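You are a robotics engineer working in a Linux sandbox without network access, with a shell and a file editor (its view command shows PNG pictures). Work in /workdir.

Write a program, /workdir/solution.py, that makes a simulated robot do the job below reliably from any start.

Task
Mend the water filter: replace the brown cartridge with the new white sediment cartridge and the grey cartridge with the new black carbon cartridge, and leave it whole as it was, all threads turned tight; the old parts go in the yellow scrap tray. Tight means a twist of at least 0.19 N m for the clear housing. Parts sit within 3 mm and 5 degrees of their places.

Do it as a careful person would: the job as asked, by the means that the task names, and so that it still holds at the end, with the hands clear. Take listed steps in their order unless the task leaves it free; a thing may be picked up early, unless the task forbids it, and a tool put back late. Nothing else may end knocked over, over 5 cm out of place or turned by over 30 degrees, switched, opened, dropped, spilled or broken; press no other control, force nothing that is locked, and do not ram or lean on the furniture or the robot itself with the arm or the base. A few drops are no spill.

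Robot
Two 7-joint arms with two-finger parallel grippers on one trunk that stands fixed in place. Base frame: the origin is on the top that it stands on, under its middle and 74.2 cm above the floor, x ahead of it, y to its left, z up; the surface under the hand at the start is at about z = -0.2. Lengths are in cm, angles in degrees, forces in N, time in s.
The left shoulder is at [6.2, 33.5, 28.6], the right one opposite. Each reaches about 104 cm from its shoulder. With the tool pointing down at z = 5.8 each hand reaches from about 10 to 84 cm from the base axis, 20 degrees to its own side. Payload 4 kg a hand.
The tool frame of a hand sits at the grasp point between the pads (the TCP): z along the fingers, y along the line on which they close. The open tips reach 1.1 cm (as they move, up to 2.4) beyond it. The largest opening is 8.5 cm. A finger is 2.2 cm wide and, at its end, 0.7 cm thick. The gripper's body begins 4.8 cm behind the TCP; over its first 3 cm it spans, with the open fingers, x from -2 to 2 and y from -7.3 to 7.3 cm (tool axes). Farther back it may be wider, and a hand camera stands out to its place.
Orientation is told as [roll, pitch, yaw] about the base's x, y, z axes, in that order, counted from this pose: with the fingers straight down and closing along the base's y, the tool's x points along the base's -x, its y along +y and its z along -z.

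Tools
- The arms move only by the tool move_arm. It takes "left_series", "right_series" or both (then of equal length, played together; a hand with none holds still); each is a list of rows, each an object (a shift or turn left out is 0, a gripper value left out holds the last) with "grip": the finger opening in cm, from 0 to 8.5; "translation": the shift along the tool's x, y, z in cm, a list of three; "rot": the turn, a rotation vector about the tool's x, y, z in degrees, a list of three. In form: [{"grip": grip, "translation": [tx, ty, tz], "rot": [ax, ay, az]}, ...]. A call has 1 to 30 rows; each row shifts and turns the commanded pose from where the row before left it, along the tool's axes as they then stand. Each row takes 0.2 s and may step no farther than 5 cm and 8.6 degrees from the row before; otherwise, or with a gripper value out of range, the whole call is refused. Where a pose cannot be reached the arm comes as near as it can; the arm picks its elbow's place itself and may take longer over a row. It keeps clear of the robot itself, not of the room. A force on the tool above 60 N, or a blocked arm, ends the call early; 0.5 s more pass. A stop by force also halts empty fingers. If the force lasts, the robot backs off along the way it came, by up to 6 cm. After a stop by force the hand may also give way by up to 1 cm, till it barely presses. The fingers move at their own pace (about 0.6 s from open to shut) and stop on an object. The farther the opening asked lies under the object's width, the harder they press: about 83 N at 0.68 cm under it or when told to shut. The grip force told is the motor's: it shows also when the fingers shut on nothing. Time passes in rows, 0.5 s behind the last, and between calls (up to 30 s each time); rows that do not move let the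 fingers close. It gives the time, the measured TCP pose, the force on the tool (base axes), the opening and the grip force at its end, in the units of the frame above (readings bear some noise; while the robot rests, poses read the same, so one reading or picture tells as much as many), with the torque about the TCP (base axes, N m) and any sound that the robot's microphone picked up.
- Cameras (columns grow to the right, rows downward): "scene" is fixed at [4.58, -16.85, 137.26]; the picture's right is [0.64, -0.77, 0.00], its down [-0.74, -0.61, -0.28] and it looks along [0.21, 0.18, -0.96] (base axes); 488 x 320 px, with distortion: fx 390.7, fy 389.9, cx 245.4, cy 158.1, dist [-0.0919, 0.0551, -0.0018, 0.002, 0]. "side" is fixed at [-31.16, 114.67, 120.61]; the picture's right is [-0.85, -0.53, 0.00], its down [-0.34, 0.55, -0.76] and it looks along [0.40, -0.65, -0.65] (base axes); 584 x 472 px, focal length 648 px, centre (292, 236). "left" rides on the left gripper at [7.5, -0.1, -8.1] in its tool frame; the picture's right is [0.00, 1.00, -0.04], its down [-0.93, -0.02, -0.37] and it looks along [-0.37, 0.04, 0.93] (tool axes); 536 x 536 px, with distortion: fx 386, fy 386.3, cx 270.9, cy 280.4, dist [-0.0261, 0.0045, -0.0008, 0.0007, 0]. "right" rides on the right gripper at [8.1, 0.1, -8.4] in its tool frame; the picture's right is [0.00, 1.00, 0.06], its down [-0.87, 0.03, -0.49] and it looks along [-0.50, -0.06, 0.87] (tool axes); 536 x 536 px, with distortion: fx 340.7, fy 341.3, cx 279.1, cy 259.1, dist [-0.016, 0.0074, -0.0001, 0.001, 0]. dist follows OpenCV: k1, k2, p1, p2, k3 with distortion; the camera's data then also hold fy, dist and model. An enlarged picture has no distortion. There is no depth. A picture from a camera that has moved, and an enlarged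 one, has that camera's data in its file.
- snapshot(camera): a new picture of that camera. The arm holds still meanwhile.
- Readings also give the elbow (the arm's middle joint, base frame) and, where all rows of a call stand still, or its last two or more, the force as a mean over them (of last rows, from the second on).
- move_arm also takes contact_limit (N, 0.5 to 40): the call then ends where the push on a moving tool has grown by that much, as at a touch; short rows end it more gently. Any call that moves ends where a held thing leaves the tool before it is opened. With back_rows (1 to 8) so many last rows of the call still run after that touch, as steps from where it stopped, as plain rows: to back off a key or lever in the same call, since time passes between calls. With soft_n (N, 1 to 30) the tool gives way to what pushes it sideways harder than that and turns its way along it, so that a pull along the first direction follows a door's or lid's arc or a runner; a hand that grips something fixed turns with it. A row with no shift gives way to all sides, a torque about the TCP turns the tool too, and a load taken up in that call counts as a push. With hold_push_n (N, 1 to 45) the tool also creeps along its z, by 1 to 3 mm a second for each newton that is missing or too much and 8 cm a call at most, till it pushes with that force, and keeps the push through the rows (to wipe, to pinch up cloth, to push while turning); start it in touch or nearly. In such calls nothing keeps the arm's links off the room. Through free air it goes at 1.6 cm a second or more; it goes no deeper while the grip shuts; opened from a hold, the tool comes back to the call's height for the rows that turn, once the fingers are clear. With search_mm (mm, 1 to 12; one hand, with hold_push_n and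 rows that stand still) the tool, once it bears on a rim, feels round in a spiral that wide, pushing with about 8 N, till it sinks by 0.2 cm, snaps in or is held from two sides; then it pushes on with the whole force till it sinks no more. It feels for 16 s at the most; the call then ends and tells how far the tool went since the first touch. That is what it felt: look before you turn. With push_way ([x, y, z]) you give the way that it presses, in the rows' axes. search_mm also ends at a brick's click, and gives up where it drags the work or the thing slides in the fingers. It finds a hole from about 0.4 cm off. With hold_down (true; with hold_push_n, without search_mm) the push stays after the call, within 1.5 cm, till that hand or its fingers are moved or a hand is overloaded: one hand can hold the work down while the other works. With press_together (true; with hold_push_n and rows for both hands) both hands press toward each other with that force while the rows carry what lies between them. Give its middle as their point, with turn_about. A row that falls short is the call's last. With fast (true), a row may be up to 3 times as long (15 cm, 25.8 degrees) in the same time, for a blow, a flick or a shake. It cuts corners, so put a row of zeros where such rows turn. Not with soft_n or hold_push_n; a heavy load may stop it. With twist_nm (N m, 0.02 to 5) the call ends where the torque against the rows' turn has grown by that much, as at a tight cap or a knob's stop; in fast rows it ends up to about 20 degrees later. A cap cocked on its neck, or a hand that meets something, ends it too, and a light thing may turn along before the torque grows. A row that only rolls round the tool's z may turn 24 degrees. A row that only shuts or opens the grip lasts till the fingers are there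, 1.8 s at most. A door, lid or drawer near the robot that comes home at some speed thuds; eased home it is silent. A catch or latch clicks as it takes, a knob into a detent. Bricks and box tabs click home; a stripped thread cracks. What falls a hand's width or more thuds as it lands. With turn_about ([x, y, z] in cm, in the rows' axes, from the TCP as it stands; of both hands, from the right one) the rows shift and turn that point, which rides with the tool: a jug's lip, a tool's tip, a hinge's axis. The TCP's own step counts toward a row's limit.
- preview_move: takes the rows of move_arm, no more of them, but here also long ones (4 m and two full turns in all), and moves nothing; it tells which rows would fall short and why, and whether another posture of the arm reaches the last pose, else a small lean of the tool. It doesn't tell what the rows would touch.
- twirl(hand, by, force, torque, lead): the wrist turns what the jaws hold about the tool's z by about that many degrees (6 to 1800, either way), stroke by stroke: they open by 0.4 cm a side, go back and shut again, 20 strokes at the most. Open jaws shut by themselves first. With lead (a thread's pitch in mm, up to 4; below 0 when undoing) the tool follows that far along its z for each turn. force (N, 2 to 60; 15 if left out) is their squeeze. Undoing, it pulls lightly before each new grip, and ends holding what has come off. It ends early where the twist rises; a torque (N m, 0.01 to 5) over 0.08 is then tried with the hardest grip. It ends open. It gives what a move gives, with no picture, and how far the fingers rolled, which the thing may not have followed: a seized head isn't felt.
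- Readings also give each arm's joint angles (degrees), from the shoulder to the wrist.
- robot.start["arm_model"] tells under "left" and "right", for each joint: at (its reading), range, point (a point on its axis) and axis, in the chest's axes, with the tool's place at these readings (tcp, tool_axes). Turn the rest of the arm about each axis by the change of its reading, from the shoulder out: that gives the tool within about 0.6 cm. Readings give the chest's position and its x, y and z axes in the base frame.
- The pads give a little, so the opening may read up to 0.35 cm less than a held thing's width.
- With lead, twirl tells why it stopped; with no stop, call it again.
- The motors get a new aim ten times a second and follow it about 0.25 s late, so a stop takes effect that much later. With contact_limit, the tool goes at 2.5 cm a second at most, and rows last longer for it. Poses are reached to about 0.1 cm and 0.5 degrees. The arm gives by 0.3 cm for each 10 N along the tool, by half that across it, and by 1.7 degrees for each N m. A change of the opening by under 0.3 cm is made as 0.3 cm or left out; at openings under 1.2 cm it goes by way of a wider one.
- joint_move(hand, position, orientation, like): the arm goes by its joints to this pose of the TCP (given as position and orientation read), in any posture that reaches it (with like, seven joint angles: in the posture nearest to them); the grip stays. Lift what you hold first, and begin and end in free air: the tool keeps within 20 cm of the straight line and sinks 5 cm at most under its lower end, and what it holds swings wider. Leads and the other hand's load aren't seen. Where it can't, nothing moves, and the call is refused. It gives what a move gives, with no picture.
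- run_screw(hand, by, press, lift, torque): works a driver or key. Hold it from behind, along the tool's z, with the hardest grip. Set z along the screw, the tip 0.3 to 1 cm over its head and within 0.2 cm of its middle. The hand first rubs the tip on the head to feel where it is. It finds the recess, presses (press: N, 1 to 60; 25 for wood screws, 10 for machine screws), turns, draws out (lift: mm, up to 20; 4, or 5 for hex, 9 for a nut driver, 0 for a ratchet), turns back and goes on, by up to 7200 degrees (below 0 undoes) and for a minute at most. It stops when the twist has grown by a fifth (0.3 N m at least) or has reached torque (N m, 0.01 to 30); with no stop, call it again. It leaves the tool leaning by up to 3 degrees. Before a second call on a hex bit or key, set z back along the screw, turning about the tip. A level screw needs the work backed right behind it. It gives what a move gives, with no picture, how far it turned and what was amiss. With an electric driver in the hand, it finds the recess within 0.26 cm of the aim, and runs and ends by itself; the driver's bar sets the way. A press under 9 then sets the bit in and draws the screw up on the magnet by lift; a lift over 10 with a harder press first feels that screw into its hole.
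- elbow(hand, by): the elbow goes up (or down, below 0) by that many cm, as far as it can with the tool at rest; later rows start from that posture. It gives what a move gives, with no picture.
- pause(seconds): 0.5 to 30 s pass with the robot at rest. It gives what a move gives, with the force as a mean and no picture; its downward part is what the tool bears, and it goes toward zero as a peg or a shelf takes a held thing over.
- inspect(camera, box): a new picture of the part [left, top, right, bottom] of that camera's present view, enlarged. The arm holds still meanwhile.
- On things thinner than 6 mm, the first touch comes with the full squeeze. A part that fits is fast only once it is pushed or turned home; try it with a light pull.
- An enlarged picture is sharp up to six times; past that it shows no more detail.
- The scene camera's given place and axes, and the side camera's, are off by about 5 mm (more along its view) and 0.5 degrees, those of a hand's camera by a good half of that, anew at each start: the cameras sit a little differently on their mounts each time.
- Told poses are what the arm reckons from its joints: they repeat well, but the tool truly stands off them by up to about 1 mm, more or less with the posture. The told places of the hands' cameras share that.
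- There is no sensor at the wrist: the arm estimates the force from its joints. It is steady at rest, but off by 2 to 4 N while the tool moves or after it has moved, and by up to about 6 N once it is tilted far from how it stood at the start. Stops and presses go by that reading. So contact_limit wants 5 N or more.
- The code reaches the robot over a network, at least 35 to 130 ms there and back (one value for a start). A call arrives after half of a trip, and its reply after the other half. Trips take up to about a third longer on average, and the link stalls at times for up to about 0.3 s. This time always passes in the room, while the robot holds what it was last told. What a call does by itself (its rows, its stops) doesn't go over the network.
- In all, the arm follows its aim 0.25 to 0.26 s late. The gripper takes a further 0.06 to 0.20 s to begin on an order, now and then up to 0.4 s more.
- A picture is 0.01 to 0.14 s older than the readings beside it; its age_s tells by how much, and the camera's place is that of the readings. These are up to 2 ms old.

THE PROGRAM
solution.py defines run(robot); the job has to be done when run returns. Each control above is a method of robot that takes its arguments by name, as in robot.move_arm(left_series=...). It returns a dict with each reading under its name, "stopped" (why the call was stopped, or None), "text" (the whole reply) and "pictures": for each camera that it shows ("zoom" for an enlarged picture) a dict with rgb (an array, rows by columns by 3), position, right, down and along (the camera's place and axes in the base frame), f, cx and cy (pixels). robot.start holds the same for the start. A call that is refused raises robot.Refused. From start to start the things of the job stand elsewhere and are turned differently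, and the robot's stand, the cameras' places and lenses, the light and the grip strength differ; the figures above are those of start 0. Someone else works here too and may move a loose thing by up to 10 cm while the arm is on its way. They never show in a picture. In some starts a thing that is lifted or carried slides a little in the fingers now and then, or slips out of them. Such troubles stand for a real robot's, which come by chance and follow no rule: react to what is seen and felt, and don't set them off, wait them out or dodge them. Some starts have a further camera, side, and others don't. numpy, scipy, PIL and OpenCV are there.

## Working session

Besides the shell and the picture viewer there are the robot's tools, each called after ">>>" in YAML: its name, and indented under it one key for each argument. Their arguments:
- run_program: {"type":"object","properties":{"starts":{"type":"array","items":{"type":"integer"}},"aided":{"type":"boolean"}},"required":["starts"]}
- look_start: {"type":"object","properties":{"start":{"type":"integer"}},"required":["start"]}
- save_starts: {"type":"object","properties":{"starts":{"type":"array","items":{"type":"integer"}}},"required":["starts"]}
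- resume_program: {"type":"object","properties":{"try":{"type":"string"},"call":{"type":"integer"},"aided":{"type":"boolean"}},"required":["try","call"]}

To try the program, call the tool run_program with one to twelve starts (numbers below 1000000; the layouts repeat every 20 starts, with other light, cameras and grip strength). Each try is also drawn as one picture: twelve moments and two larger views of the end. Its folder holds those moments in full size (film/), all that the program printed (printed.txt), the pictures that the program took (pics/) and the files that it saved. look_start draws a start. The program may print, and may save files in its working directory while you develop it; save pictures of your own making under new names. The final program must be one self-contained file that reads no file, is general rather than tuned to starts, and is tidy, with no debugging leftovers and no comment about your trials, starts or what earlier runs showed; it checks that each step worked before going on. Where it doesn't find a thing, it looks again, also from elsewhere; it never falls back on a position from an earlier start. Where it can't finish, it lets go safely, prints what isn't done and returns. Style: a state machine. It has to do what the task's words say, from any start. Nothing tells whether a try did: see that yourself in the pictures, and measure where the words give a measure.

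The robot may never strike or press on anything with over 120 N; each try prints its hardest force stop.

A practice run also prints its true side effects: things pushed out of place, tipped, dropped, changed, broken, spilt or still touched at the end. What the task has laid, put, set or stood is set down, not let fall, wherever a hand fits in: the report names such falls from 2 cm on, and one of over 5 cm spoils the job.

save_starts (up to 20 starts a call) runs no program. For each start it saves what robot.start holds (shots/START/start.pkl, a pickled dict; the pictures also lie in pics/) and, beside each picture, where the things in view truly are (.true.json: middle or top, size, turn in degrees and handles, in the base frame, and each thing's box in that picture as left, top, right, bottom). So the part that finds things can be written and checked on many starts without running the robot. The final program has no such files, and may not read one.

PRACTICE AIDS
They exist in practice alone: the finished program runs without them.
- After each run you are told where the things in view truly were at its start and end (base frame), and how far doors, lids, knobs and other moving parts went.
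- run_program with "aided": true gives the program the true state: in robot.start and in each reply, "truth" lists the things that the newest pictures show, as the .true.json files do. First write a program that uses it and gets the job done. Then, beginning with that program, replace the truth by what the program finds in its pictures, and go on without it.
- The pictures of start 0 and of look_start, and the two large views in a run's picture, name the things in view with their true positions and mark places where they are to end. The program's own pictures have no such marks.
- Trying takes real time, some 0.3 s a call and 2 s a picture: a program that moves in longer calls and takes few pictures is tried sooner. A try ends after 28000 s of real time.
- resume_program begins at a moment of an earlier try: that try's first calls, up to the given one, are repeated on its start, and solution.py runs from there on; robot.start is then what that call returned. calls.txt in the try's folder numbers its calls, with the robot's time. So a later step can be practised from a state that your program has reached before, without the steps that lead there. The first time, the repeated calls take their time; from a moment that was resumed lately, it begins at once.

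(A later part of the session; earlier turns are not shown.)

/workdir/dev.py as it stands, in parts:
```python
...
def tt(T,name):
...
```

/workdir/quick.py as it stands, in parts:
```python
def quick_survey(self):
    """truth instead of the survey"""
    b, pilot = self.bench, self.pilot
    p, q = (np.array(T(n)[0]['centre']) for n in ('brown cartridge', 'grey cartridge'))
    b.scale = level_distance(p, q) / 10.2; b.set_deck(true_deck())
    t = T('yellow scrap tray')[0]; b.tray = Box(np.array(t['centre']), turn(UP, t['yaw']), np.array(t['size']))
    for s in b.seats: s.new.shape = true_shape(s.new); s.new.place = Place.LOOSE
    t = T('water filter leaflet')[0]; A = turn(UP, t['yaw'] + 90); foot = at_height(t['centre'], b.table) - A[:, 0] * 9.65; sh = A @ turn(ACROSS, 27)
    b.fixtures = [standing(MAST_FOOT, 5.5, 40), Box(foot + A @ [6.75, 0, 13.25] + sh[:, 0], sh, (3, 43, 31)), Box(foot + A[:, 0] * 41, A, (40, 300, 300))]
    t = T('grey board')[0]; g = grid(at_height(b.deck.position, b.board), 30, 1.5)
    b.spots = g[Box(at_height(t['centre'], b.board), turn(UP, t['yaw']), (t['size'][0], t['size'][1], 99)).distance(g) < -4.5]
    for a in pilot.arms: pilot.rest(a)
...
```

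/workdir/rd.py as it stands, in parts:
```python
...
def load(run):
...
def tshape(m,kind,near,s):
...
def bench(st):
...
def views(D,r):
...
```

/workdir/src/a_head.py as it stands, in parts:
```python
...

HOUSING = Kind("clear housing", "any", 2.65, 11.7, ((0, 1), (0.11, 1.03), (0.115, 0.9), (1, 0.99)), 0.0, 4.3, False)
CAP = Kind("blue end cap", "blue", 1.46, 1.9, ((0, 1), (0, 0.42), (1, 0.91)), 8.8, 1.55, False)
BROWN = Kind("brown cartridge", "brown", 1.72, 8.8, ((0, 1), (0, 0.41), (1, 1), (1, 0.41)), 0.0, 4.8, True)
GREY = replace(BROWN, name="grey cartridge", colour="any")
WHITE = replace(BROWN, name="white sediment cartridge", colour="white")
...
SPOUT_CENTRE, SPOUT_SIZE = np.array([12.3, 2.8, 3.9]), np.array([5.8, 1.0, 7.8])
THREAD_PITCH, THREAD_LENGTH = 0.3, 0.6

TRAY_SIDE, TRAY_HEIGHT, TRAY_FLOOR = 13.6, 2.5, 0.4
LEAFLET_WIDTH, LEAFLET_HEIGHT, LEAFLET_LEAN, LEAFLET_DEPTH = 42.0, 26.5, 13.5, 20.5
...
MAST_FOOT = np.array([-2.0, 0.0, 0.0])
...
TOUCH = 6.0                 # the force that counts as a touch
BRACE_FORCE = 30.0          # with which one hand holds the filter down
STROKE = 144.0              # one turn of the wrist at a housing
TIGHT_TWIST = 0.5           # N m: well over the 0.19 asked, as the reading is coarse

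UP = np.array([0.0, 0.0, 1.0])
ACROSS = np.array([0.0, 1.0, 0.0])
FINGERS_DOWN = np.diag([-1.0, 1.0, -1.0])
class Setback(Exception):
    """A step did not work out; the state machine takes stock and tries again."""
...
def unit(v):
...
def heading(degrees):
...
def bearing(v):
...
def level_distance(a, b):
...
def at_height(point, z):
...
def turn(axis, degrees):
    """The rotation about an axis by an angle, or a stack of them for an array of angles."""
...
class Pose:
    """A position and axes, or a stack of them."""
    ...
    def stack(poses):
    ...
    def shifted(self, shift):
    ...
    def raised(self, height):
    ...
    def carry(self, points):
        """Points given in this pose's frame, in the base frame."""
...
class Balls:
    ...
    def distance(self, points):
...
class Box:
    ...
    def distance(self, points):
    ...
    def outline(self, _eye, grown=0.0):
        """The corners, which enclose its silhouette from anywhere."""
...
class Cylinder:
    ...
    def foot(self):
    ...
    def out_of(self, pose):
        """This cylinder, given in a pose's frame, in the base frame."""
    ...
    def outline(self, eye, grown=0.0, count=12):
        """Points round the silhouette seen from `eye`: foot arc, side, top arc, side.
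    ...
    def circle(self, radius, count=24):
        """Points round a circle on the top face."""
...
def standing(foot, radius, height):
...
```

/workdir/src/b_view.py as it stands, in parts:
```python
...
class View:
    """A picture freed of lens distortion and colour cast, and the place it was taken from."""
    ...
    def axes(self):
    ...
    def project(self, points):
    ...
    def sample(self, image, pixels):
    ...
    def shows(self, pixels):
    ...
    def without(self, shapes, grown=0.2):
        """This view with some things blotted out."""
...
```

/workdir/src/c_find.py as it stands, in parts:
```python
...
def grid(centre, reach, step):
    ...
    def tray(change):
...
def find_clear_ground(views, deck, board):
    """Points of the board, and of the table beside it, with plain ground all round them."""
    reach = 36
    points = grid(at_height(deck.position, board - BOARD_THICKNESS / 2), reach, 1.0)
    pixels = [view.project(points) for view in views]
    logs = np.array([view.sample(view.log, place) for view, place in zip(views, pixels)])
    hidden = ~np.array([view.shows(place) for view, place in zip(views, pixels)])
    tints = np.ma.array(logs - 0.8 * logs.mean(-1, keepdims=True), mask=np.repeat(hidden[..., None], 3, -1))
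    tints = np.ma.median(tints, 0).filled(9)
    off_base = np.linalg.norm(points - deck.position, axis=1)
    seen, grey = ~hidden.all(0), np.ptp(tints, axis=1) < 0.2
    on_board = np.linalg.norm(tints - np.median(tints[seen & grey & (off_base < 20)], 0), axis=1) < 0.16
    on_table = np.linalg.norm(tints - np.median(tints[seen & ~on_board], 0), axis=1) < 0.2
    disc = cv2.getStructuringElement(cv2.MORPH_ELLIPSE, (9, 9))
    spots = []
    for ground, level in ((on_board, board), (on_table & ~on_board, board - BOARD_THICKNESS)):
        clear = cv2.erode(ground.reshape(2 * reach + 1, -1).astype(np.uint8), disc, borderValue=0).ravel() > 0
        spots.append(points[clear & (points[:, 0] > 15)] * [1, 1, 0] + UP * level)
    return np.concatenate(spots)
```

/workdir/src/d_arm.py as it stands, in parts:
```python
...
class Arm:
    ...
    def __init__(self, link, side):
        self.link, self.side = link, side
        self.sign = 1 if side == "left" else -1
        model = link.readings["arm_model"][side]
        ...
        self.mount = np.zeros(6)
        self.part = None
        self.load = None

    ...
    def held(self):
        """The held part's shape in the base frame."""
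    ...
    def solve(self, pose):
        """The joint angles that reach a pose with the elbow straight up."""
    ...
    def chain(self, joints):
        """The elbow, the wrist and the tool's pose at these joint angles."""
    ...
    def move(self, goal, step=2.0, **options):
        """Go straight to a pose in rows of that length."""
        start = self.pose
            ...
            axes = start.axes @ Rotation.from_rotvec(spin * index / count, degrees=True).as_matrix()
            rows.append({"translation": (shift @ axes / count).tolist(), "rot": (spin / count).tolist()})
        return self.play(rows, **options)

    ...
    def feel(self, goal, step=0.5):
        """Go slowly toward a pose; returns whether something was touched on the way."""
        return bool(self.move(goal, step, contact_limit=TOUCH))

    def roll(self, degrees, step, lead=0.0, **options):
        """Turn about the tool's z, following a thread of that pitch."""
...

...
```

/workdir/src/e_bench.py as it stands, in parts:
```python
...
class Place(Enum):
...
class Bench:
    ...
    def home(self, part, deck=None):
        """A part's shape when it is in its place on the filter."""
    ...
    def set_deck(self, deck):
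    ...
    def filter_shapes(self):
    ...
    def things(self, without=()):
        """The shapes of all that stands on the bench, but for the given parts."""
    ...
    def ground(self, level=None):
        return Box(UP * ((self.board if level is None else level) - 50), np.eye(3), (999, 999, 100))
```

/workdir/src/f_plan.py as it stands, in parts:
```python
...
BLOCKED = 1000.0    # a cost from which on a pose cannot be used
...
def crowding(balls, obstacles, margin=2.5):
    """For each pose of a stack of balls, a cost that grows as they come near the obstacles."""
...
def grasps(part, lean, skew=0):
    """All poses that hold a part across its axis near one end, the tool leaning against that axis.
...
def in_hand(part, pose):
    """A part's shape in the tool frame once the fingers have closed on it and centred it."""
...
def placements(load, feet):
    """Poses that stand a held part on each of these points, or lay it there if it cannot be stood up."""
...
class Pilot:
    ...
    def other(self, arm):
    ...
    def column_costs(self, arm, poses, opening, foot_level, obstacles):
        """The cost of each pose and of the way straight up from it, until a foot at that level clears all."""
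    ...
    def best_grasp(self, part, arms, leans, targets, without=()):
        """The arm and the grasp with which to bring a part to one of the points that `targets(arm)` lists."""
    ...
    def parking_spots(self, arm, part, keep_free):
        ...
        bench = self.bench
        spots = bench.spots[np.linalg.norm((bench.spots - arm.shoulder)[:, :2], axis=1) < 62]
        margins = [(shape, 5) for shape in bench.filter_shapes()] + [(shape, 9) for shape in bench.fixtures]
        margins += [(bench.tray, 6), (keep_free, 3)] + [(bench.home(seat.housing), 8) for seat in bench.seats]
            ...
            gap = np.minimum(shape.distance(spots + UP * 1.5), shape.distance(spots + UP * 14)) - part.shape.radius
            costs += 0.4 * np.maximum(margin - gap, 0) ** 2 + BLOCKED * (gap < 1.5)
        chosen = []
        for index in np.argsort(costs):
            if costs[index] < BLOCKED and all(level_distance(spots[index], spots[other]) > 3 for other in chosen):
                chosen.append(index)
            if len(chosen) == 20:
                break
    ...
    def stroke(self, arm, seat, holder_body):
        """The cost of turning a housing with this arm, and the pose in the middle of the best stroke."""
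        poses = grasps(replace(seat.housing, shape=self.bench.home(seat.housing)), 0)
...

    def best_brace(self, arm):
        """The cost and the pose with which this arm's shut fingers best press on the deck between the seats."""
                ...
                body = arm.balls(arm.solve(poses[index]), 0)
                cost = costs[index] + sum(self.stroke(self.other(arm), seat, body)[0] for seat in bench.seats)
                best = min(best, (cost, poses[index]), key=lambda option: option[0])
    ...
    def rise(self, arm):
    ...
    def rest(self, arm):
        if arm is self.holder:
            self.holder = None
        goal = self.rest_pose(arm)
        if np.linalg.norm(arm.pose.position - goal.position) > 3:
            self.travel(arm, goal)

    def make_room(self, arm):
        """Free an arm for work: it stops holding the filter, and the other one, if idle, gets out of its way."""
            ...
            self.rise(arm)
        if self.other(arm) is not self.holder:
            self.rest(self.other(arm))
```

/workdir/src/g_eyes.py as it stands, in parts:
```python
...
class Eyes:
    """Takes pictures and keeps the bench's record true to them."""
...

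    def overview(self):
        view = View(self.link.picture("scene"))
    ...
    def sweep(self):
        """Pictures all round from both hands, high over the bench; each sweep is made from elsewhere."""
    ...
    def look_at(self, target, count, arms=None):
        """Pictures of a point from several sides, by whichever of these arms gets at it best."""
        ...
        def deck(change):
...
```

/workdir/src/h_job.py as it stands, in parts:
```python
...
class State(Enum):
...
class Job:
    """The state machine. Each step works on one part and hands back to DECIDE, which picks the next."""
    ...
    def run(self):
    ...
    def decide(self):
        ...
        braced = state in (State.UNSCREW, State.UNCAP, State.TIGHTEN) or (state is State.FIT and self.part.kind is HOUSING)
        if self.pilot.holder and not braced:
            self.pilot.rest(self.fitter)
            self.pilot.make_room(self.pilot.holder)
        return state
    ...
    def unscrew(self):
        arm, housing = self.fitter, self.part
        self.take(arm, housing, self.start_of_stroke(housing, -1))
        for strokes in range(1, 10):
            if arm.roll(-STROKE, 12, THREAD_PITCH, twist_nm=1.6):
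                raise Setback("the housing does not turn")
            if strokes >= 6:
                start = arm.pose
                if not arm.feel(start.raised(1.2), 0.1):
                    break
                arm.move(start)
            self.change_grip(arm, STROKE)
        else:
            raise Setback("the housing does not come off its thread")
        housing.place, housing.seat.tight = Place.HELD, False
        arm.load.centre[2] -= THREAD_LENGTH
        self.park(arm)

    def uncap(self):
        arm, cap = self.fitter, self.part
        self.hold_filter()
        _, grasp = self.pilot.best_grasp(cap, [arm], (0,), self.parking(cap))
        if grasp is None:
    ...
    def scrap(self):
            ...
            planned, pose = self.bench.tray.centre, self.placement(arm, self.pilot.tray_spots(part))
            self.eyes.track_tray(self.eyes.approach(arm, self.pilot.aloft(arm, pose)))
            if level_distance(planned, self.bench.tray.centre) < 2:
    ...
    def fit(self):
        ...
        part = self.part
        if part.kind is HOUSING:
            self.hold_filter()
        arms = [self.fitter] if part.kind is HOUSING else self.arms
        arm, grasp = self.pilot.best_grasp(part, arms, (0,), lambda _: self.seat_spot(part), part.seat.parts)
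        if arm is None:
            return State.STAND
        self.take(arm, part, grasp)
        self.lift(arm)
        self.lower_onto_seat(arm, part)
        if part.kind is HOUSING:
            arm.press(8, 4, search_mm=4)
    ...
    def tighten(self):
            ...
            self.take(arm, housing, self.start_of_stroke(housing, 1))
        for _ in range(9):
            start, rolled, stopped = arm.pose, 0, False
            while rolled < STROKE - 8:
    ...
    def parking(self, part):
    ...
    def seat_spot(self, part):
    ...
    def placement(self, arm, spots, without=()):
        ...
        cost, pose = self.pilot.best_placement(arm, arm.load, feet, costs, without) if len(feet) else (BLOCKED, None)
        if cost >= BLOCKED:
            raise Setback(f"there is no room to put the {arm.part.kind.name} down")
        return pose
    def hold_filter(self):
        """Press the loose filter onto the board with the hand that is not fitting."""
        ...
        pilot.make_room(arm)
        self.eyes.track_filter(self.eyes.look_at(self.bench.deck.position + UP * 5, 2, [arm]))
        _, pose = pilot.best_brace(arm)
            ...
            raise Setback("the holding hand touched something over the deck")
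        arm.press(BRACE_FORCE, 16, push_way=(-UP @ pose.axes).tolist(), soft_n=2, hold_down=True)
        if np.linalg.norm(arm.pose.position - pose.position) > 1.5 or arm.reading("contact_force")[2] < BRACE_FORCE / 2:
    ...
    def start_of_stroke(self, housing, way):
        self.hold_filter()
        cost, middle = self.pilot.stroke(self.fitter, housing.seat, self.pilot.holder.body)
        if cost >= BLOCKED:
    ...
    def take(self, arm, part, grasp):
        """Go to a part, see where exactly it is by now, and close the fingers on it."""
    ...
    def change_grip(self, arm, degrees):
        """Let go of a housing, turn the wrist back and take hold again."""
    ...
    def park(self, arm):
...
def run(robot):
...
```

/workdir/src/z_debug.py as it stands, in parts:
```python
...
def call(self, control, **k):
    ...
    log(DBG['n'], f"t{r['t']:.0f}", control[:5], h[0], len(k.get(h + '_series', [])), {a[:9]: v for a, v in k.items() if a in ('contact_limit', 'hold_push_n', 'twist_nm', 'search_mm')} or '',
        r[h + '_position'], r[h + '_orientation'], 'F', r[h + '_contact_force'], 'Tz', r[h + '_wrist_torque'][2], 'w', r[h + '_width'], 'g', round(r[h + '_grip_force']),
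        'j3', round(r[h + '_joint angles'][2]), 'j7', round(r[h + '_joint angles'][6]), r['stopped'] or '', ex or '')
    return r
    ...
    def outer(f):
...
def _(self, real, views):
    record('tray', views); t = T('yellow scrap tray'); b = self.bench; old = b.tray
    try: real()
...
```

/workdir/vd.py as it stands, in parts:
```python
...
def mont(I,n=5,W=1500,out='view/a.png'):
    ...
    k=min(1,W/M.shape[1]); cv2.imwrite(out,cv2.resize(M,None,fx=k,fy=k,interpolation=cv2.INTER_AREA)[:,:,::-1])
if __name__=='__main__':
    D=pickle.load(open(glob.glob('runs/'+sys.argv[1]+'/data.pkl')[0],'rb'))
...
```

```bash
cd /workdir && python3 - <<'E'
p='src/a_head.py'; s=open(p).read()
s=s.replace("0.0, 4.3, False","0.0, 3.8, False")
s=s.replace("STROKE = 144.0              # one turn of the wrist at a housing\n","")
s=s.replace("THREAD_PITCH, THREAD_LENGTH = 0.3, 0.6\n","THREAD_PITCH, THREAD_TURN = 0.3, 720.0\n")
open(p,'w').write(s)

p='src/e_bench.py'; s=open(p).read()
s=s.replace("(self.board if level is None else level) - 50)","(self.board if level is None else level) - 50.4)")
open(p,'w').write(s)

p='src/d_arm.py'; s=open(p).read()
old=s[s.index('        """Go slowly toward a pose'):s.index("    def roll(self")]
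s=s.replace(old,'''        """Go slowly toward a pose; returns whether something is in the way.

        The force reading is coarse, so a touch counts only once it is felt a second time.
        """
        while self.move(goal, step, contact_limit=TOUCH):
            onward = unit(goal.position - self.pose.position) * 0.6
            if self.move(self.pose.shifted(onward), 0.1, contact_limit=TOUCH):
                return True
        return False

''')
open(p,'w').write(s)

p='src/f_plan.py'; s=open(p).read()
old=s[s.index('        """The cost of turning a housing'):s.index("    def best_brace")]
s=s.replace(old,'''        """The best stroke for turning a housing with this arm: its cost, its middle pose and its angle."""
        poses = grasps(replace(seat.housing, shape=self.bench.home(seat.housing)), 0)
        obstacles = self.obstacles(seat.parts) + [holder_body]
        costs = self.column_costs(arm, poses, 2 * HOUSING.radius * self.bench.scale + 1.5,
                                  self.bench.deck.position[2], obstacles)
        options = []
        for half in (6, 5, 4):
            worst = np.max([np.roll(costs, shift) for shift in range(-half, half + 1)], 0) + 5 * (6 - half)
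            options.append((worst.min(), poses[int(np.argmin(worst))], 2 * half * 360 / len(costs)))
        return min(options, key=lambda option: option[0])

''')
s=s.replace('''            costs += 0.4 * np.maximum(margin - gap, 0) ** 2 + BLOCKED * (gap < 1.5)
''','''            costs += 0.4 * np.maximum(margin - gap, 0) ** 2 + BLOCKED * (gap < 1.5)
        hand = Balls(spots[:, None] + np.outer(part.shape.height + np.arange(8, 50, 8), UP), 6.0)
        costs += crowding(hand, bench.things([part]) + [keep_free], 4)
''')
s=s.replace("if len(chosen) == 20:","if len(chosen) == 24:")
open(p,'w').write(s)

p='src/h_job.py'; s=open(p).read()
old=s[s.index("        self.take(arm, housing, self.start_of_stroke(housing, -1))"):s.index("    def uncap")]
s=s.replace(old,'''        self.take(arm, housing, self.start_of_stroke(housing, -1))
        for turned in np.arange(self.stroke, 2 * THREAD_TURN, self.stroke):
            if arm.roll(-self.stroke, 12, THREAD_PITCH, twist_nm=1.6):
                raise Setback("the housing does not turn")
            if turned > THREAD_TURN + 100:
                start = arm.pose
                if not arm.feel(start.raised(1.2), 0.1):
                    break
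                arm.move(start)
            self.change_grip(arm, self.stroke)
        else:
            raise Setback("the housing does not come off its thread")
        housing.place, housing.seat.tight = Place.HELD, False
        arm.load.centre[2] -= THREAD_PITCH * THREAD_TURN / 360
        self.park(arm)

''')
s=s.replace("        for _ in range(9):\n            start, rolled","        for _ in range(int(1.8 * THREAD_TURN / self.stroke)):\n            start, rolled")
s=s.replace("cost, middle = self.pilot.stroke(","cost, middle, self.stroke = self.pilot.stroke(").replace("STROKE","self.stroke")
s=s.replace("        self.part = None\n        self.checked","        self.stroke = None          # the angle by which the wrist turns a housing in one go\n        self.part = None\n        self.checked")
open(p,'w').write(s)
E
cat > sim.py <<'E'
# offline run of the state machine with a fake robot: python3 sim.py DROP_PROB starts...
from rd import *
import io,contextlib
def truth(n):
    T=[]
    for f in glob.glob(f'/workdir/shots/{n}/**/*.true.json',recursive=True):
        t=json.load(open(f)); T+=t['things'] if isinstance(t,dict) else t
    return T
class Sim:
    Refused=KeyError
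    def __init__(s,n,p,seed=0):
        s.start=pickle.load(open(f'/workdir/shots/{n}/start.pkl','rb')); s.T=truth(n)+truth((n+20)%40); s.r={k:v for k,v in s.start.items() if k.startswith(('left_','right_'))}; s.t=0; s.rolled=Counter(); s.n=n; s.p=p; s.rng=np.random.default_rng(n+100*seed); s.drops=[]; s.true={}
    def arm(s,h): return s.J.arms[h=='right']
    def put(s,h,pose):
        s.r[h+'_position']=pose.position; s.r[h+'_orientation']=Rotation.from_matrix(pose.axes@FINGERS_DOWN).as_euler('xyz',degrees=True); s.r[h+'_joint angles']=s.arm(h).solve(pose)
    def out(s,stopped=None): return dict(s.r,stopped=stopped,text='heard: snap')
    def pause(s,seconds): return s.out()
    def level(s,p):
        return s.J.bench.board if s.boardbox.distance(p)<0 else s.J.bench.table
    def joint_move(s,hand,position,orientation,like):
        a=s.arm(hand); b=s.J.bench; s.t+=1+np.abs(like-a.joints).max()/20
        if a.part and s.r[hand+'_grip_force']>6 and s.rng.random()<s.p and len(s.drops)<2:
            for k in range(999):
                ax=heading(s.rng.uniform(0,360)) if s.rng.random()<(.4 if a.part.kind is CAP else .9) else UP*(1 if a.part.kind is not CAP else s.rng.choice([1,-1]))
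                sh=replace(a.held,axis=ax); c=a.held.centre+s.rng.normal(size=3)*(3+k/10); sh.centre=at_height(c,s.level(c)+sh.rise+.4*(b.tray.distance(at_height(c,b.board+1))<0))
                sp=max(sh.height/2-sh.radius,0)
                if c[0]>15 and min(t.distance(sh.centre+np.outer([-sp,0,sp],ax)).min() for t in b.things([a.part]))>sh.radius: break
            s.true[a.part]=sh; s.drops.append((a.part.kind.name,sh.centre.round(),ax.round(1))); s.r[hand+'_grip_force']=0; return s.out('left the tool')
        s.put(hand,a.chain(np.array(like))[2]); s.r[hand+'_contact_force']=[0,0,0]; return s.out()
    def move_arm(s,left_series=None,right_series=None,**k):
        h='left' if left_series else 'right'; a=s.arm(h); b=s.J.bench; pose=a.pose; s.t+=.7; s.r[h+'_contact_force']=[0,0,0]
        if k.get('hold_down'):
            s.r[h+'_contact_force']=[0,0,30]; pose=pose.raised(-1.2); s.put(h,pose.turned(turn(unit(np.cross(pose.axes[:,2],UP)),s.rng.uniform(2,6)),pose.position)); return s.out()
        for row in left_series or right_series:
            s.t+=.2
            if 'grip' in row:
                near=[p for p in b.parts if p.shape is not None and p.place is not Place.LOST and p.shape.distance(pose.carry([(0,0,1.5)]))[0]<.6 and 2*p.shape.radius>row['grip']>0]
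                s.r[h+'_width']=2*near[0].shape.radius if near else row['grip']; s.r[h+'_grip_force']=80*bool(near)
            new=Pose(pose.position+pose.axes@row.get('translation',[0,0,0]),pose.axes@Rotation.from_rotvec(row.get('rot',[0,0,0]),degrees=True).as_matrix())
            if 'twist_nm' in k and a.part:
                if s.rolled[a.part]+row['rot'][2]>0: s.put(h,pose); return s.out('torque')
                s.rolled[a.part]=max(s.rolled[a.part]+row['rot'][2],-790)
            if 'contact_limit' in k and a.part and new.position[2]<pose.position[2]:
                l=a.load.out_of(new); hm=b.home(a.part)
                z=hm.foot[2]+.65*(a.part.kind is HOUSING) if level_distance(hm.centre,l.centre)<.5 else b.board+.4 if b.tray.distance(at_height(l.centre,b.board+1))<0 else s.level(l.centre)
                if l.centre[2]-l.rise<z: s.put(h,pose); return s.out('force')
            pose=new
        s.put(h,pose); return s.out()
def survey(E):
    s=E.link.robot; b,P=E.bench,E.pilot; T=lambda n:tt(s.T,n)
    p,q=(np.array(T(n)[0]['centre']) for n in('brown cartridge','grey cartridge'))
    b.deck=None; b.fixtures=[standing(MAST_FOOT,5.5,40)]+[standing(at_height(a.shoulder,0),6,18) for a in P.arms]; E.sweep()
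    b.scale=level_distance(p,q)/10.2; b.set_deck(Pose((p+q)/2-UP*4.4*b.scale,turn(UP,bearing(q-p))))
    t=T('water filter leaflet')[0]; A=turn(UP,t['yaw']+90); foot=at_height(t['centre'],b.table)-A[:,0]*9.65; sh=A@turn(ACROSS,27)
    wall=max(LEAFLET_DEPTH,*((a.shoulder-foot)@A[:,0]+9.5 for a in P.arms))
    b.fixtures+=[Box(foot+A@[6.75,0,13.25]+sh[:,0],sh,(3,43,31)),Box(foot+A[:,0]*(wall+20),A,(40,300,300))]
    for a in P.arms: E.look_at(b.deck.position+UP*10,5,[a])
    t=T('yellow scrap tray')[0]; b.tray=Box(np.array(t['centre']),turn(UP,t['yaw']),np.array(t['size']))
    for x in b.seats:
        x.new.shape=tshape(dict(truth=s.T),x.new.kind,np.array(T(x.new.kind.name)[0]['centre']),b.scale); x.new.place=Place.LOOSE; E.look_at(x.new.shape.centre,3)
    t=T('grey board')[0]; s.boardbox=Box(at_height(t['centre'],b.board),turn(UP,t['yaw']),(t['size'][0],t['size'][1],99)); g=grid(at_height(b.deck.position,b.board),36,1.0); d=s.boardbox.distance(g)
    g[d>0,2]-=1; ok=((d<-4.5)|((d>4.5)&((g-t['centre'])@A[:,0]>-8)))&(g[:,0]>15)&(b.fixtures[-1].distance(g)>LEAFLET_DEPTH-3)
    b.spots=g[ok&(np.min([x.distance(g+UP) for x in b.things()+[b.tray]],0)>5.5)]
Eyes.survey=survey
for n in('view','overview','track','track_filter','track_tray'): setattr(Eyes,n,lambda *a:None)
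def search(E,part):
    E.look_at(at_height(part.shape.centre,E.bench.board+3),4); part.shape=E.link.robot.true[part]; part.place=Place.LOOSE
Eyes.search=search
Eyes.check_result=lambda E:(E.look_at(E.bench.tray.centre+UP*3,3),E.look_at(E.bench.deck.position+UP*6,3))
def go(n,p=0,seed=0):
    s=Sim(n,p,seed); s.J=J=Job(s); o=io.StringIO(); t=time.time()
    with contextlib.redirect_stdout(o): J.run()
    L=o.getvalue().splitlines()
    print(n,'OK' if L[-1].startswith('The') else 'FAIL',J.fitter and J.fitter.side[0],J.stroke,f't{s.t:.0f} cpu{time.time()-t:.0f}',{k[:48]:v for k,v in Counter(L[:-1]).items()} or '',[(k[1].kind.name[:5],v) for k,v in J.tries.items() if k[0] is State.STAND] or '',str(s.drops).replace('array','').replace('  ',' ') if s.drops and len(L)>1 else '',flush=True); return J
if __name__=='__main__':
    for n in sys.argv[2:]: go(int(n)%40,float(sys.argv[1]),int(n)//40)
E
export OMP_NUM_THREADS=1 OPENBLAS_NUM_THREADS=1; (python3 sim.py 0 $(seq 0 9) > /tmp/a 2>&1 & python3 sim.py 0 $(seq 10 19) >/tmp/b 2>&1; wait); cat /tmp/a /tmp/b
```

```text
0 FAIL r 144.0 t351 cpu2 {'UNSCREW: there is no room to put the clear housi': 1, 'RECOVER: there is no room to put the clear housi': 21}  
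Traceback (most recent call last):
  File "/workdir/sim.py", line 76, in <module>
    for n in sys.argv[2:]: go(int(n)%40,float(sys.argv[1]),int(n)//40)
                           ~~^^^^^^^^^^^^^^^^^^^^^^^^^^^^^^^^^^^^^^^^^
  File "/workdir/sim.py", line 72, in go
    with contextlib.redirect_stdout(o): J.run()
                                        ~~~~~^^
  File "/workdir/src/h_job.py", line 42, in run
    state = self.step(state)
  File "/workdir/src/h_job.py", line 51, in step
    return getattr(self, state.name.lower())() or State.DECIDE
           ~~~~~~~~~~~~~~~~~~~~~~~~~~~~~~~~~^^
  File "/workdir/src/h_job.py", line 59, in survey
    self.eyes.survey()
    ~~~~~~~~~~~~~~~~^^
  File "/workdir/sim.py", line 61, in survey
    t=T('grey board')[0]; s.boardbox=Box(at_height(t['centre'],b.board),turn(UP,t['yaw']),(t['size'][0],t['size'][1],99)); g=grid(at_height(b.deck.position,b.board),36,1.0); d=s.boardbox.distance(g)
      ~~~~~~~~~~~~~~~^^^
IndexError: list index out of range
10 FAIL l 144.0 t380 cpu2 {'UNCAP: the hand cannot get at the cap': 7}  
11 FAIL r 144.0 t376 cpu2 {'UNSCREW: there is no room to put the clear housi': 1, 'RECOVER: there is no room to put the clear housi': 21}  
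12 OK l 144.0 t1209 cpu6   
13 FAIL l 144.0 t394 cpu3 {'UNCAP: the hand cannot get at the cap': 7}  
14 FAIL l 144.0 t393 cpu2 {'UNCAP: the hand cannot get at the cap': 7}  
15 FAIL l 144.0 t439 cpu2 {'UNCAP: the hand cannot get at the cap': 7}  
16 OK r 144.0 t1212 cpu5   
17 FAIL l 144.0 t418 cpu2 {'UNCAP: the hand cannot get at the cap': 7}  
18 OK l 144.0 t1229 cpu5   
19 OK l 144.0 t1227 cpu5   
```

```bash
cd /workdir && python3 - <<'E'
s=open('sim.py').read()
s=s.replace("t=T('grey board')[0];","t=(T('grey board') or [dict(centre=[29.6,-11.8,0.1],yaw=-93,size=[68,27])])[0];")
s=s.replace("if __name__","""def plot(J,extra=(),pts=()):
    I=np.full((536,536,3),255,np.uint8); b=J.bench; k=4.6; f=lambda p:(np.stack([268-np.array(p)[...,1]*k,480-np.array(p)[...,0]*k],-1)).astype(np.int32)
    for p in b.spots: cv2.circle(I,f(p).tolist(),1,(150,220,150),-1)
    for s in b.things():
        if isinstance(s,Box): cv2.polylines(I,[cv2.convexHull(f(s.outline(0)))],True,(0,0,0))
        else: cv2.polylines(I,[f(s.outline(s.centre+UP*999+.1))],True,(0,0,255))
    for B in [J.brace_room,*extra]:
        for c,r in zip(B.centres,B.radii): cv2.circle(I,f(c).tolist(),int(r*k),(255,int(np.clip(c[2]*4,0,230)),0),1)
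    for p in pts: cv2.circle(I,f(p).tolist(),3,(255,0,255),-1)
    return I
if __name__""")
open('sim.py','w').write(s)
E
python3 - <<'E' | sed 's/  */ /g'
import sys; sys.path.insert(0,'/workdir')
from sim import *
I=[]
for n in (0,10,11,13,14,15):
    J=go(n); P=J.pilot; F=J.fitter; part=J.part; feet,fc=J.parking(part)(F); I.append(plot(J,pts=feet))
    load=F.load or in_hand(part,grasps(part,0)[0])
    if len(feet): why(J,F,placements(load,feet),2*load.radius+1.5,P.obstacles([part],feet[:,2].min())+[P.other(F).body],(0,),1)
mont(I,3,1500)
E
```

```text
0 FAIL r 144.0 t351 cpu3 {'UNSCREW: there is no room to put the clear housi': 1, 'RECOVER: there is no room to put the clear housi': 21} 
 right rise 0 [ 69. 41. 0. 85. -0. 54. 111.] True gap 3.56 Cylinder [ 6. -33. 9.] ball 30
10 FAIL l 144.0 t380 cpu2 {'UNCAP: the hand cannot get at the cap': 7} 
 left rise 0 [ 39. 33. 0. 158. 180. 11. 36.] False gap 0.93 Box [ -0. -0. -51.08] ball 0
11 FAIL r 144.0 t376 cpu3 {'UNSCREW: there is no room to put the clear housi': 1, 'RECOVER: there is no room to put the clear housi': 21} 
 right rise 0 [ 72. 46. 0. 72. -0. 62. 108.] True gap 3.57 Cylinder [ 6. -32.99 9. ] ball 30
13 FAIL l 144.0 t394 cpu2 {'UNCAP: the hand cannot get at the cap': 7} 
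 left rise 0 [69. 44. 0. 98. 0. 39. 21.] True gap 0.86 Box [ -0. -0. -49.62] ball 0
14 FAIL l 144.0 t393 cpu2 {'UNCAP: the hand cannot get at the cap': 7} 
 left rise 0 [ -7. 30. 0. 145. 0. 5. -23.] False gap 1.18 Box [ -0. -0. -50.54] ball 9
15 FAIL l 144.0 t439 cpu2 {'UNCAP: the hand cannot get at the cap': 7} 
 left rise 0 [ 24. 27. 0. 149. 0. 3. -174.] False gap 1.15 Box [ -0. -0. -49.72] ball 0
```

View /workdir/view/a.png

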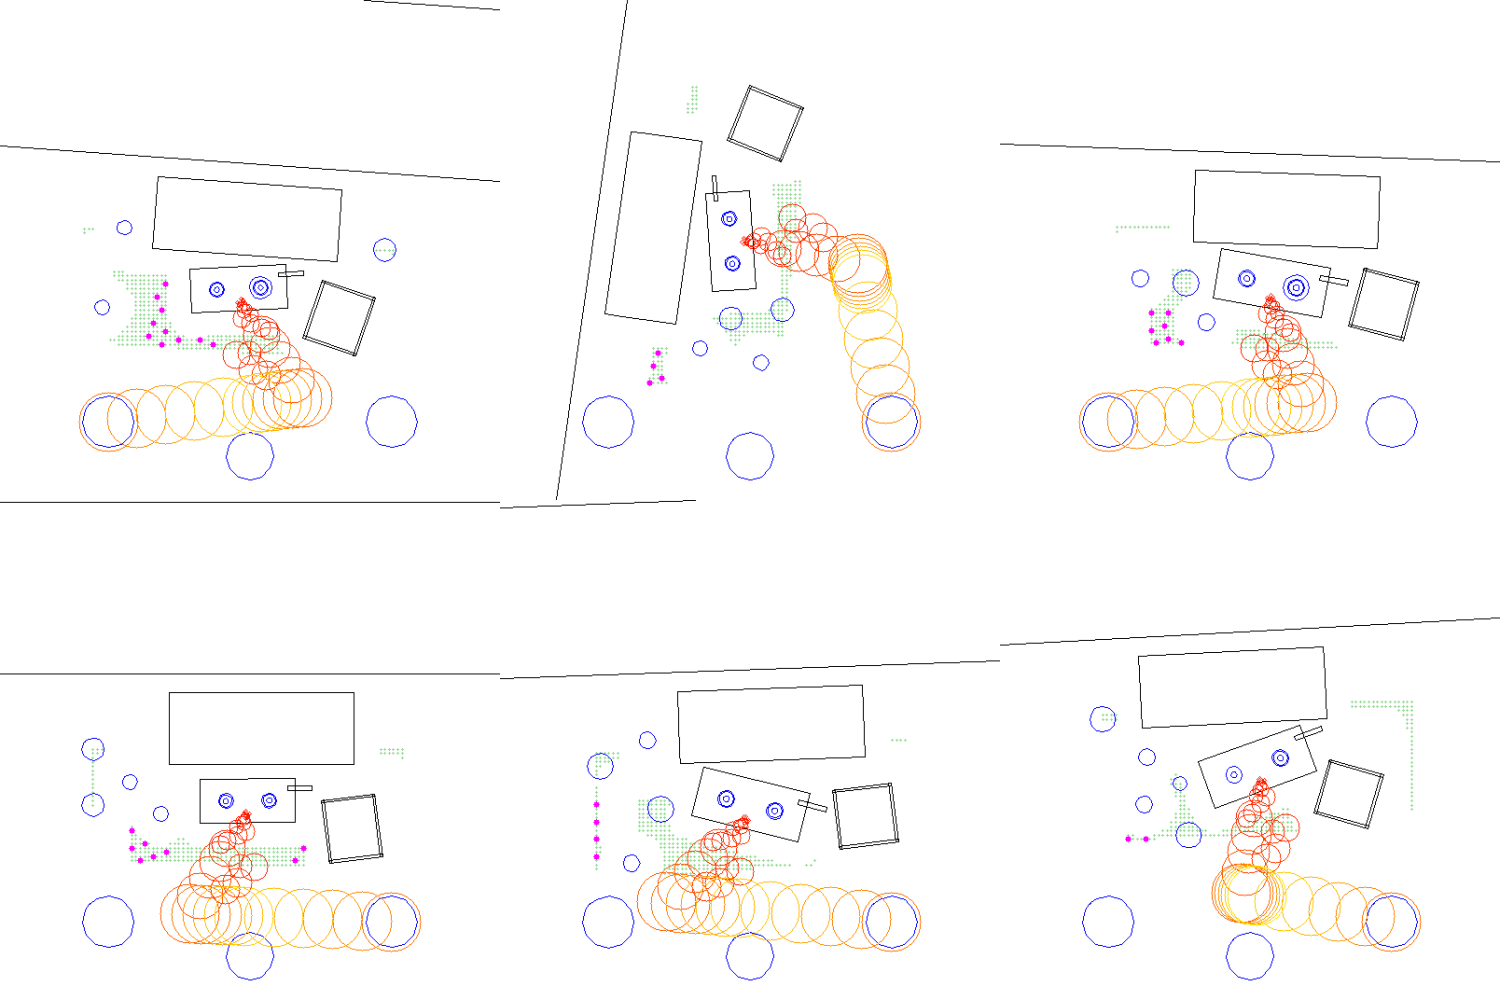

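```bash
cd /workdir && sed -i 's/    reach = 36$/    reach = 54/' src/c_find.py && python3 - <<'E'
import sys; sys.path.insert(0,'/workdir')
from rd import *
I=[]
for s in (200,201,202,206,209,210,211,213):
    D=load(f'016_start{s}'); R=[r for r in D['rec'] if r['what']=='search'][:4]; V=sum((views(D,r) for r in (R[0],R[1],R[3])),[]); b=bench(D['rec'][4 if s!=210 else 8]['state'])
    things=[p.shape for p in b.parts]+b.filter_shapes()+[b.tray,b.fixtures[-2]]
    W=[v.without(things) for v in V]; sp=find_clear_ground(W,b.deck,b.board); sp=sp[b.fixtures[-1].distance(sp)>LEAFLET_DEPTH-3]
    k=4; c,r=np.meshgrid(np.arange(536),np.arange(536)); P=np.dstack([(430-r)/k,(268-c)/k,0*r+b.board-.5])
    A=np.array([v.sample(v.rgb,v.project(P)) for v in V]); S=np.array([v.shows(v.project(P)) for v in V])[...,None]
    im=np.clip((A*S).sum(0)/np.maximum(S.sum(0),1),0,255).astype(np.uint8)
    for p in sp: cv2.circle(im,(int(268-p[1]*k),int(430-p[0]*k)),1,(0,255,0) if p[2]>b.board-.5 else (0,0,255),-1)
    I.append(im)
mont(I,4,1700)
E
```

```text
(no output)
```

View /workdir/view/a.png

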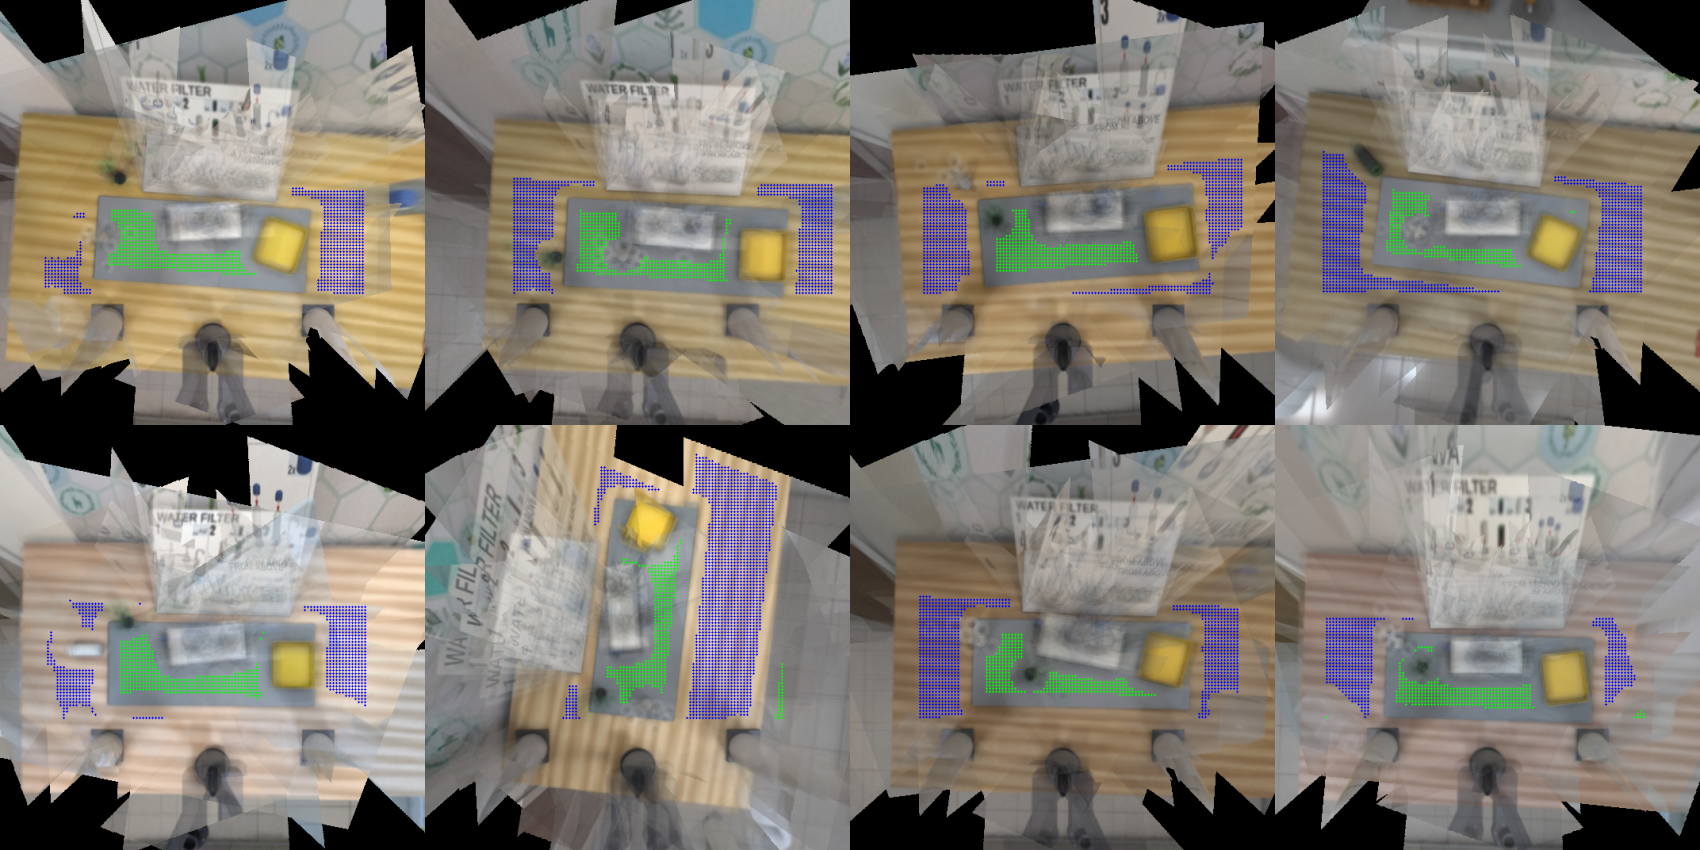

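```bash
cd /workdir && python3 - <<'E'
import sys; sys.path.insert(0,'/workdir')
from rd import *
I=[]
for n in range(40):
    S=pickle.load(open(f'shots/{n}/start.pkl','rb')); V=[View(S['pictures'][c]) for c in ('scene','side') if c in S['pictures']]
    k=3; c,r=np.meshgrid(np.arange(536),np.arange(300)); P=np.dstack([(260-r)/k,(268-c)/k,0*r]); im=np.zeros((300,536,3),np.uint8)
    for v in V[::-1]:
        m=v.shows(v.project(P)); im[m]=np.clip(v.sample(v.rgb,v.project(P)),0,255)[m]
    cv2.putText(im,str(n),(5,30),0,1,(255,0,0),2); I.append(im)
M=np.vstack([np.hstack(I[i:i+5]) for i in range(0,40,5)]); cv2.imwrite('view/a.png',cv2.resize(M,None,fx=.55,fy=.55,interpolation=cv2.INTER_AREA)[:,:,::-1])
E
```

```text
(no output)
```

View /workdir/view/a.png

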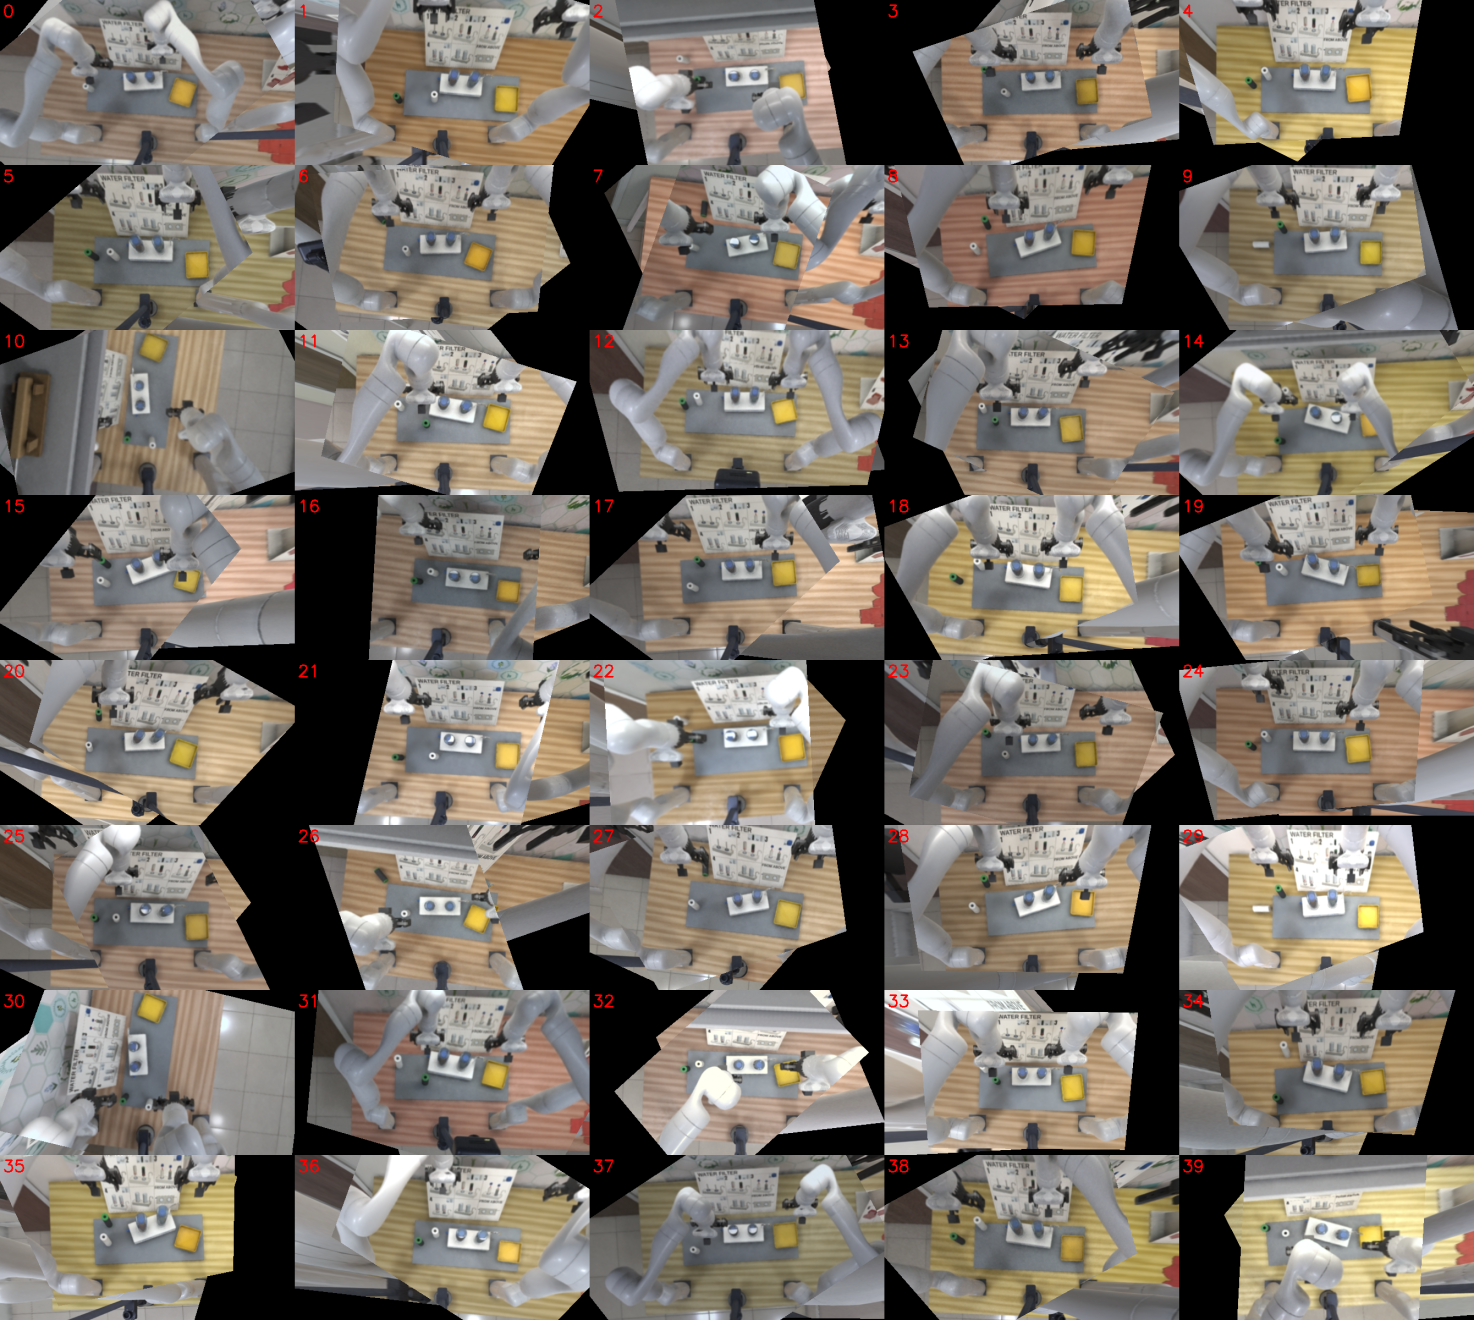

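```bash
cd /workdir && python3 - <<'E'
p='src/c_find.py'; s=open(p).read()
s=s.replace("reach = 54","reach = 50")
s=s.replace("((on_board, board), (on_table","((on_board & (off_base < 40), board), (on_table")
open(p,'w').write(s)

p='src/f_plan.py'; s=open(p).read()
s=s.replace('''        spots = bench.spots[np.linalg.norm((bench.spots - arm.shoulder)[:, :2], axis=1) < 62]
''','''        spots = bench.spots[np.abs(np.linalg.norm((bench.spots - arm.shoulder)[:, :2], axis=1) - 45) < 19]
''')
s=s.replace('''    def make_room(self, arm):''','''    def release(self):
        """Stop holding the filter down; the working arm gets out of the way first."""
        if self.holder:
            self.rest(self.other(self.holder))
            self.rest(self.holder)

    def make_room(self, arm):''')
s=s.replace('''        if arm is self.holder:
            self.holder = None
            self.rise(arm)
        if self.other(arm) is not self.holder:
            self.rest(self.other(arm))
''','''        if self.other(arm) is not self.holder:
            self.rest(self.other(arm))
        if arm is self.holder:
            self.holder = None
            self.rise(arm)
''')
open(p,'w').write(s)

p='src/h_job.py'; s=open(p).read()
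s=s.replace('''        if self.pilot.holder and not braced:
            self.pilot.rest(self.fitter)
''','''        if self.pilot.holder and not braced:
''')
s=s.replace("self.pilot.best_grasp(cap, [arm], (0,), self.parking(cap))","self.pilot.best_grasp(cap, [arm], (0,), lambda _: self.seat_spot(cap), cap.seat.parts)")
s=s.replace('''        if part.kind is HOUSING:
            self.hold_filter()
        arms =''','''        arms =''')
s=s.replace('''part.seat.parts)
        if arm is None:
            return State.STAND
''','''part.seat.parts)
        if arm is None and self.pilot.holder:
            self.pilot.release()
            return State.FIT
        if arm is None:
            return State.STAND
''')
s=s.replace('''        if cost >= BLOCKED:
            raise Setback(f"there is no room to put''','''        if cost >= BLOCKED and self.pilot.holder:
            self.pilot.release()
            return self.placement(arm, spots, without)
        if cost >= BLOCKED:
            raise Setback(f"there is no room to put''')
open(p,'w').write(s)
s=open('sim.py').read()
s=s.replace("b.board),36,1.0)","b.board),50,1.0)").replace("((d>4.5)&((g-t['centre'])@A[:,0]>-8))","((d>4.5)&((g-t['centre'])@A[:,0]>-35)&((g-t['centre'])@A[:,1]<47))")
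open('sim.py','w').write(s)
E
cat > sims.sh <<'E'
#!/bin/bash
export OMP_NUM_THREADS=1 OPENBLAS_NUM_THREADS=1; cd /workdir; m=$(( ($2+$3)/2 ))
(python3 sim.py $1 $(seq $2 $m) > /tmp/a 2>&1 & python3 sim.py $1 $(seq $((m+1)) $3) >/tmp/b 2>&1; wait); cat /tmp/a /tmp/b | grep -v "OK . [0-9.]* t[0-9]* cpu[0-9]*  " | cut -c1-420; echo "OK: $(cat /tmp/a /tmp/b | grep -c ' OK ')"
E
chmod +x sims.sh; ./sims.sh 0 0 39
```

```text
27 FAIL r None t161 cpu2 {'STAND: no hand can get at the black carbon cartr': 7} [('black', 8)] 
OK: 39
```

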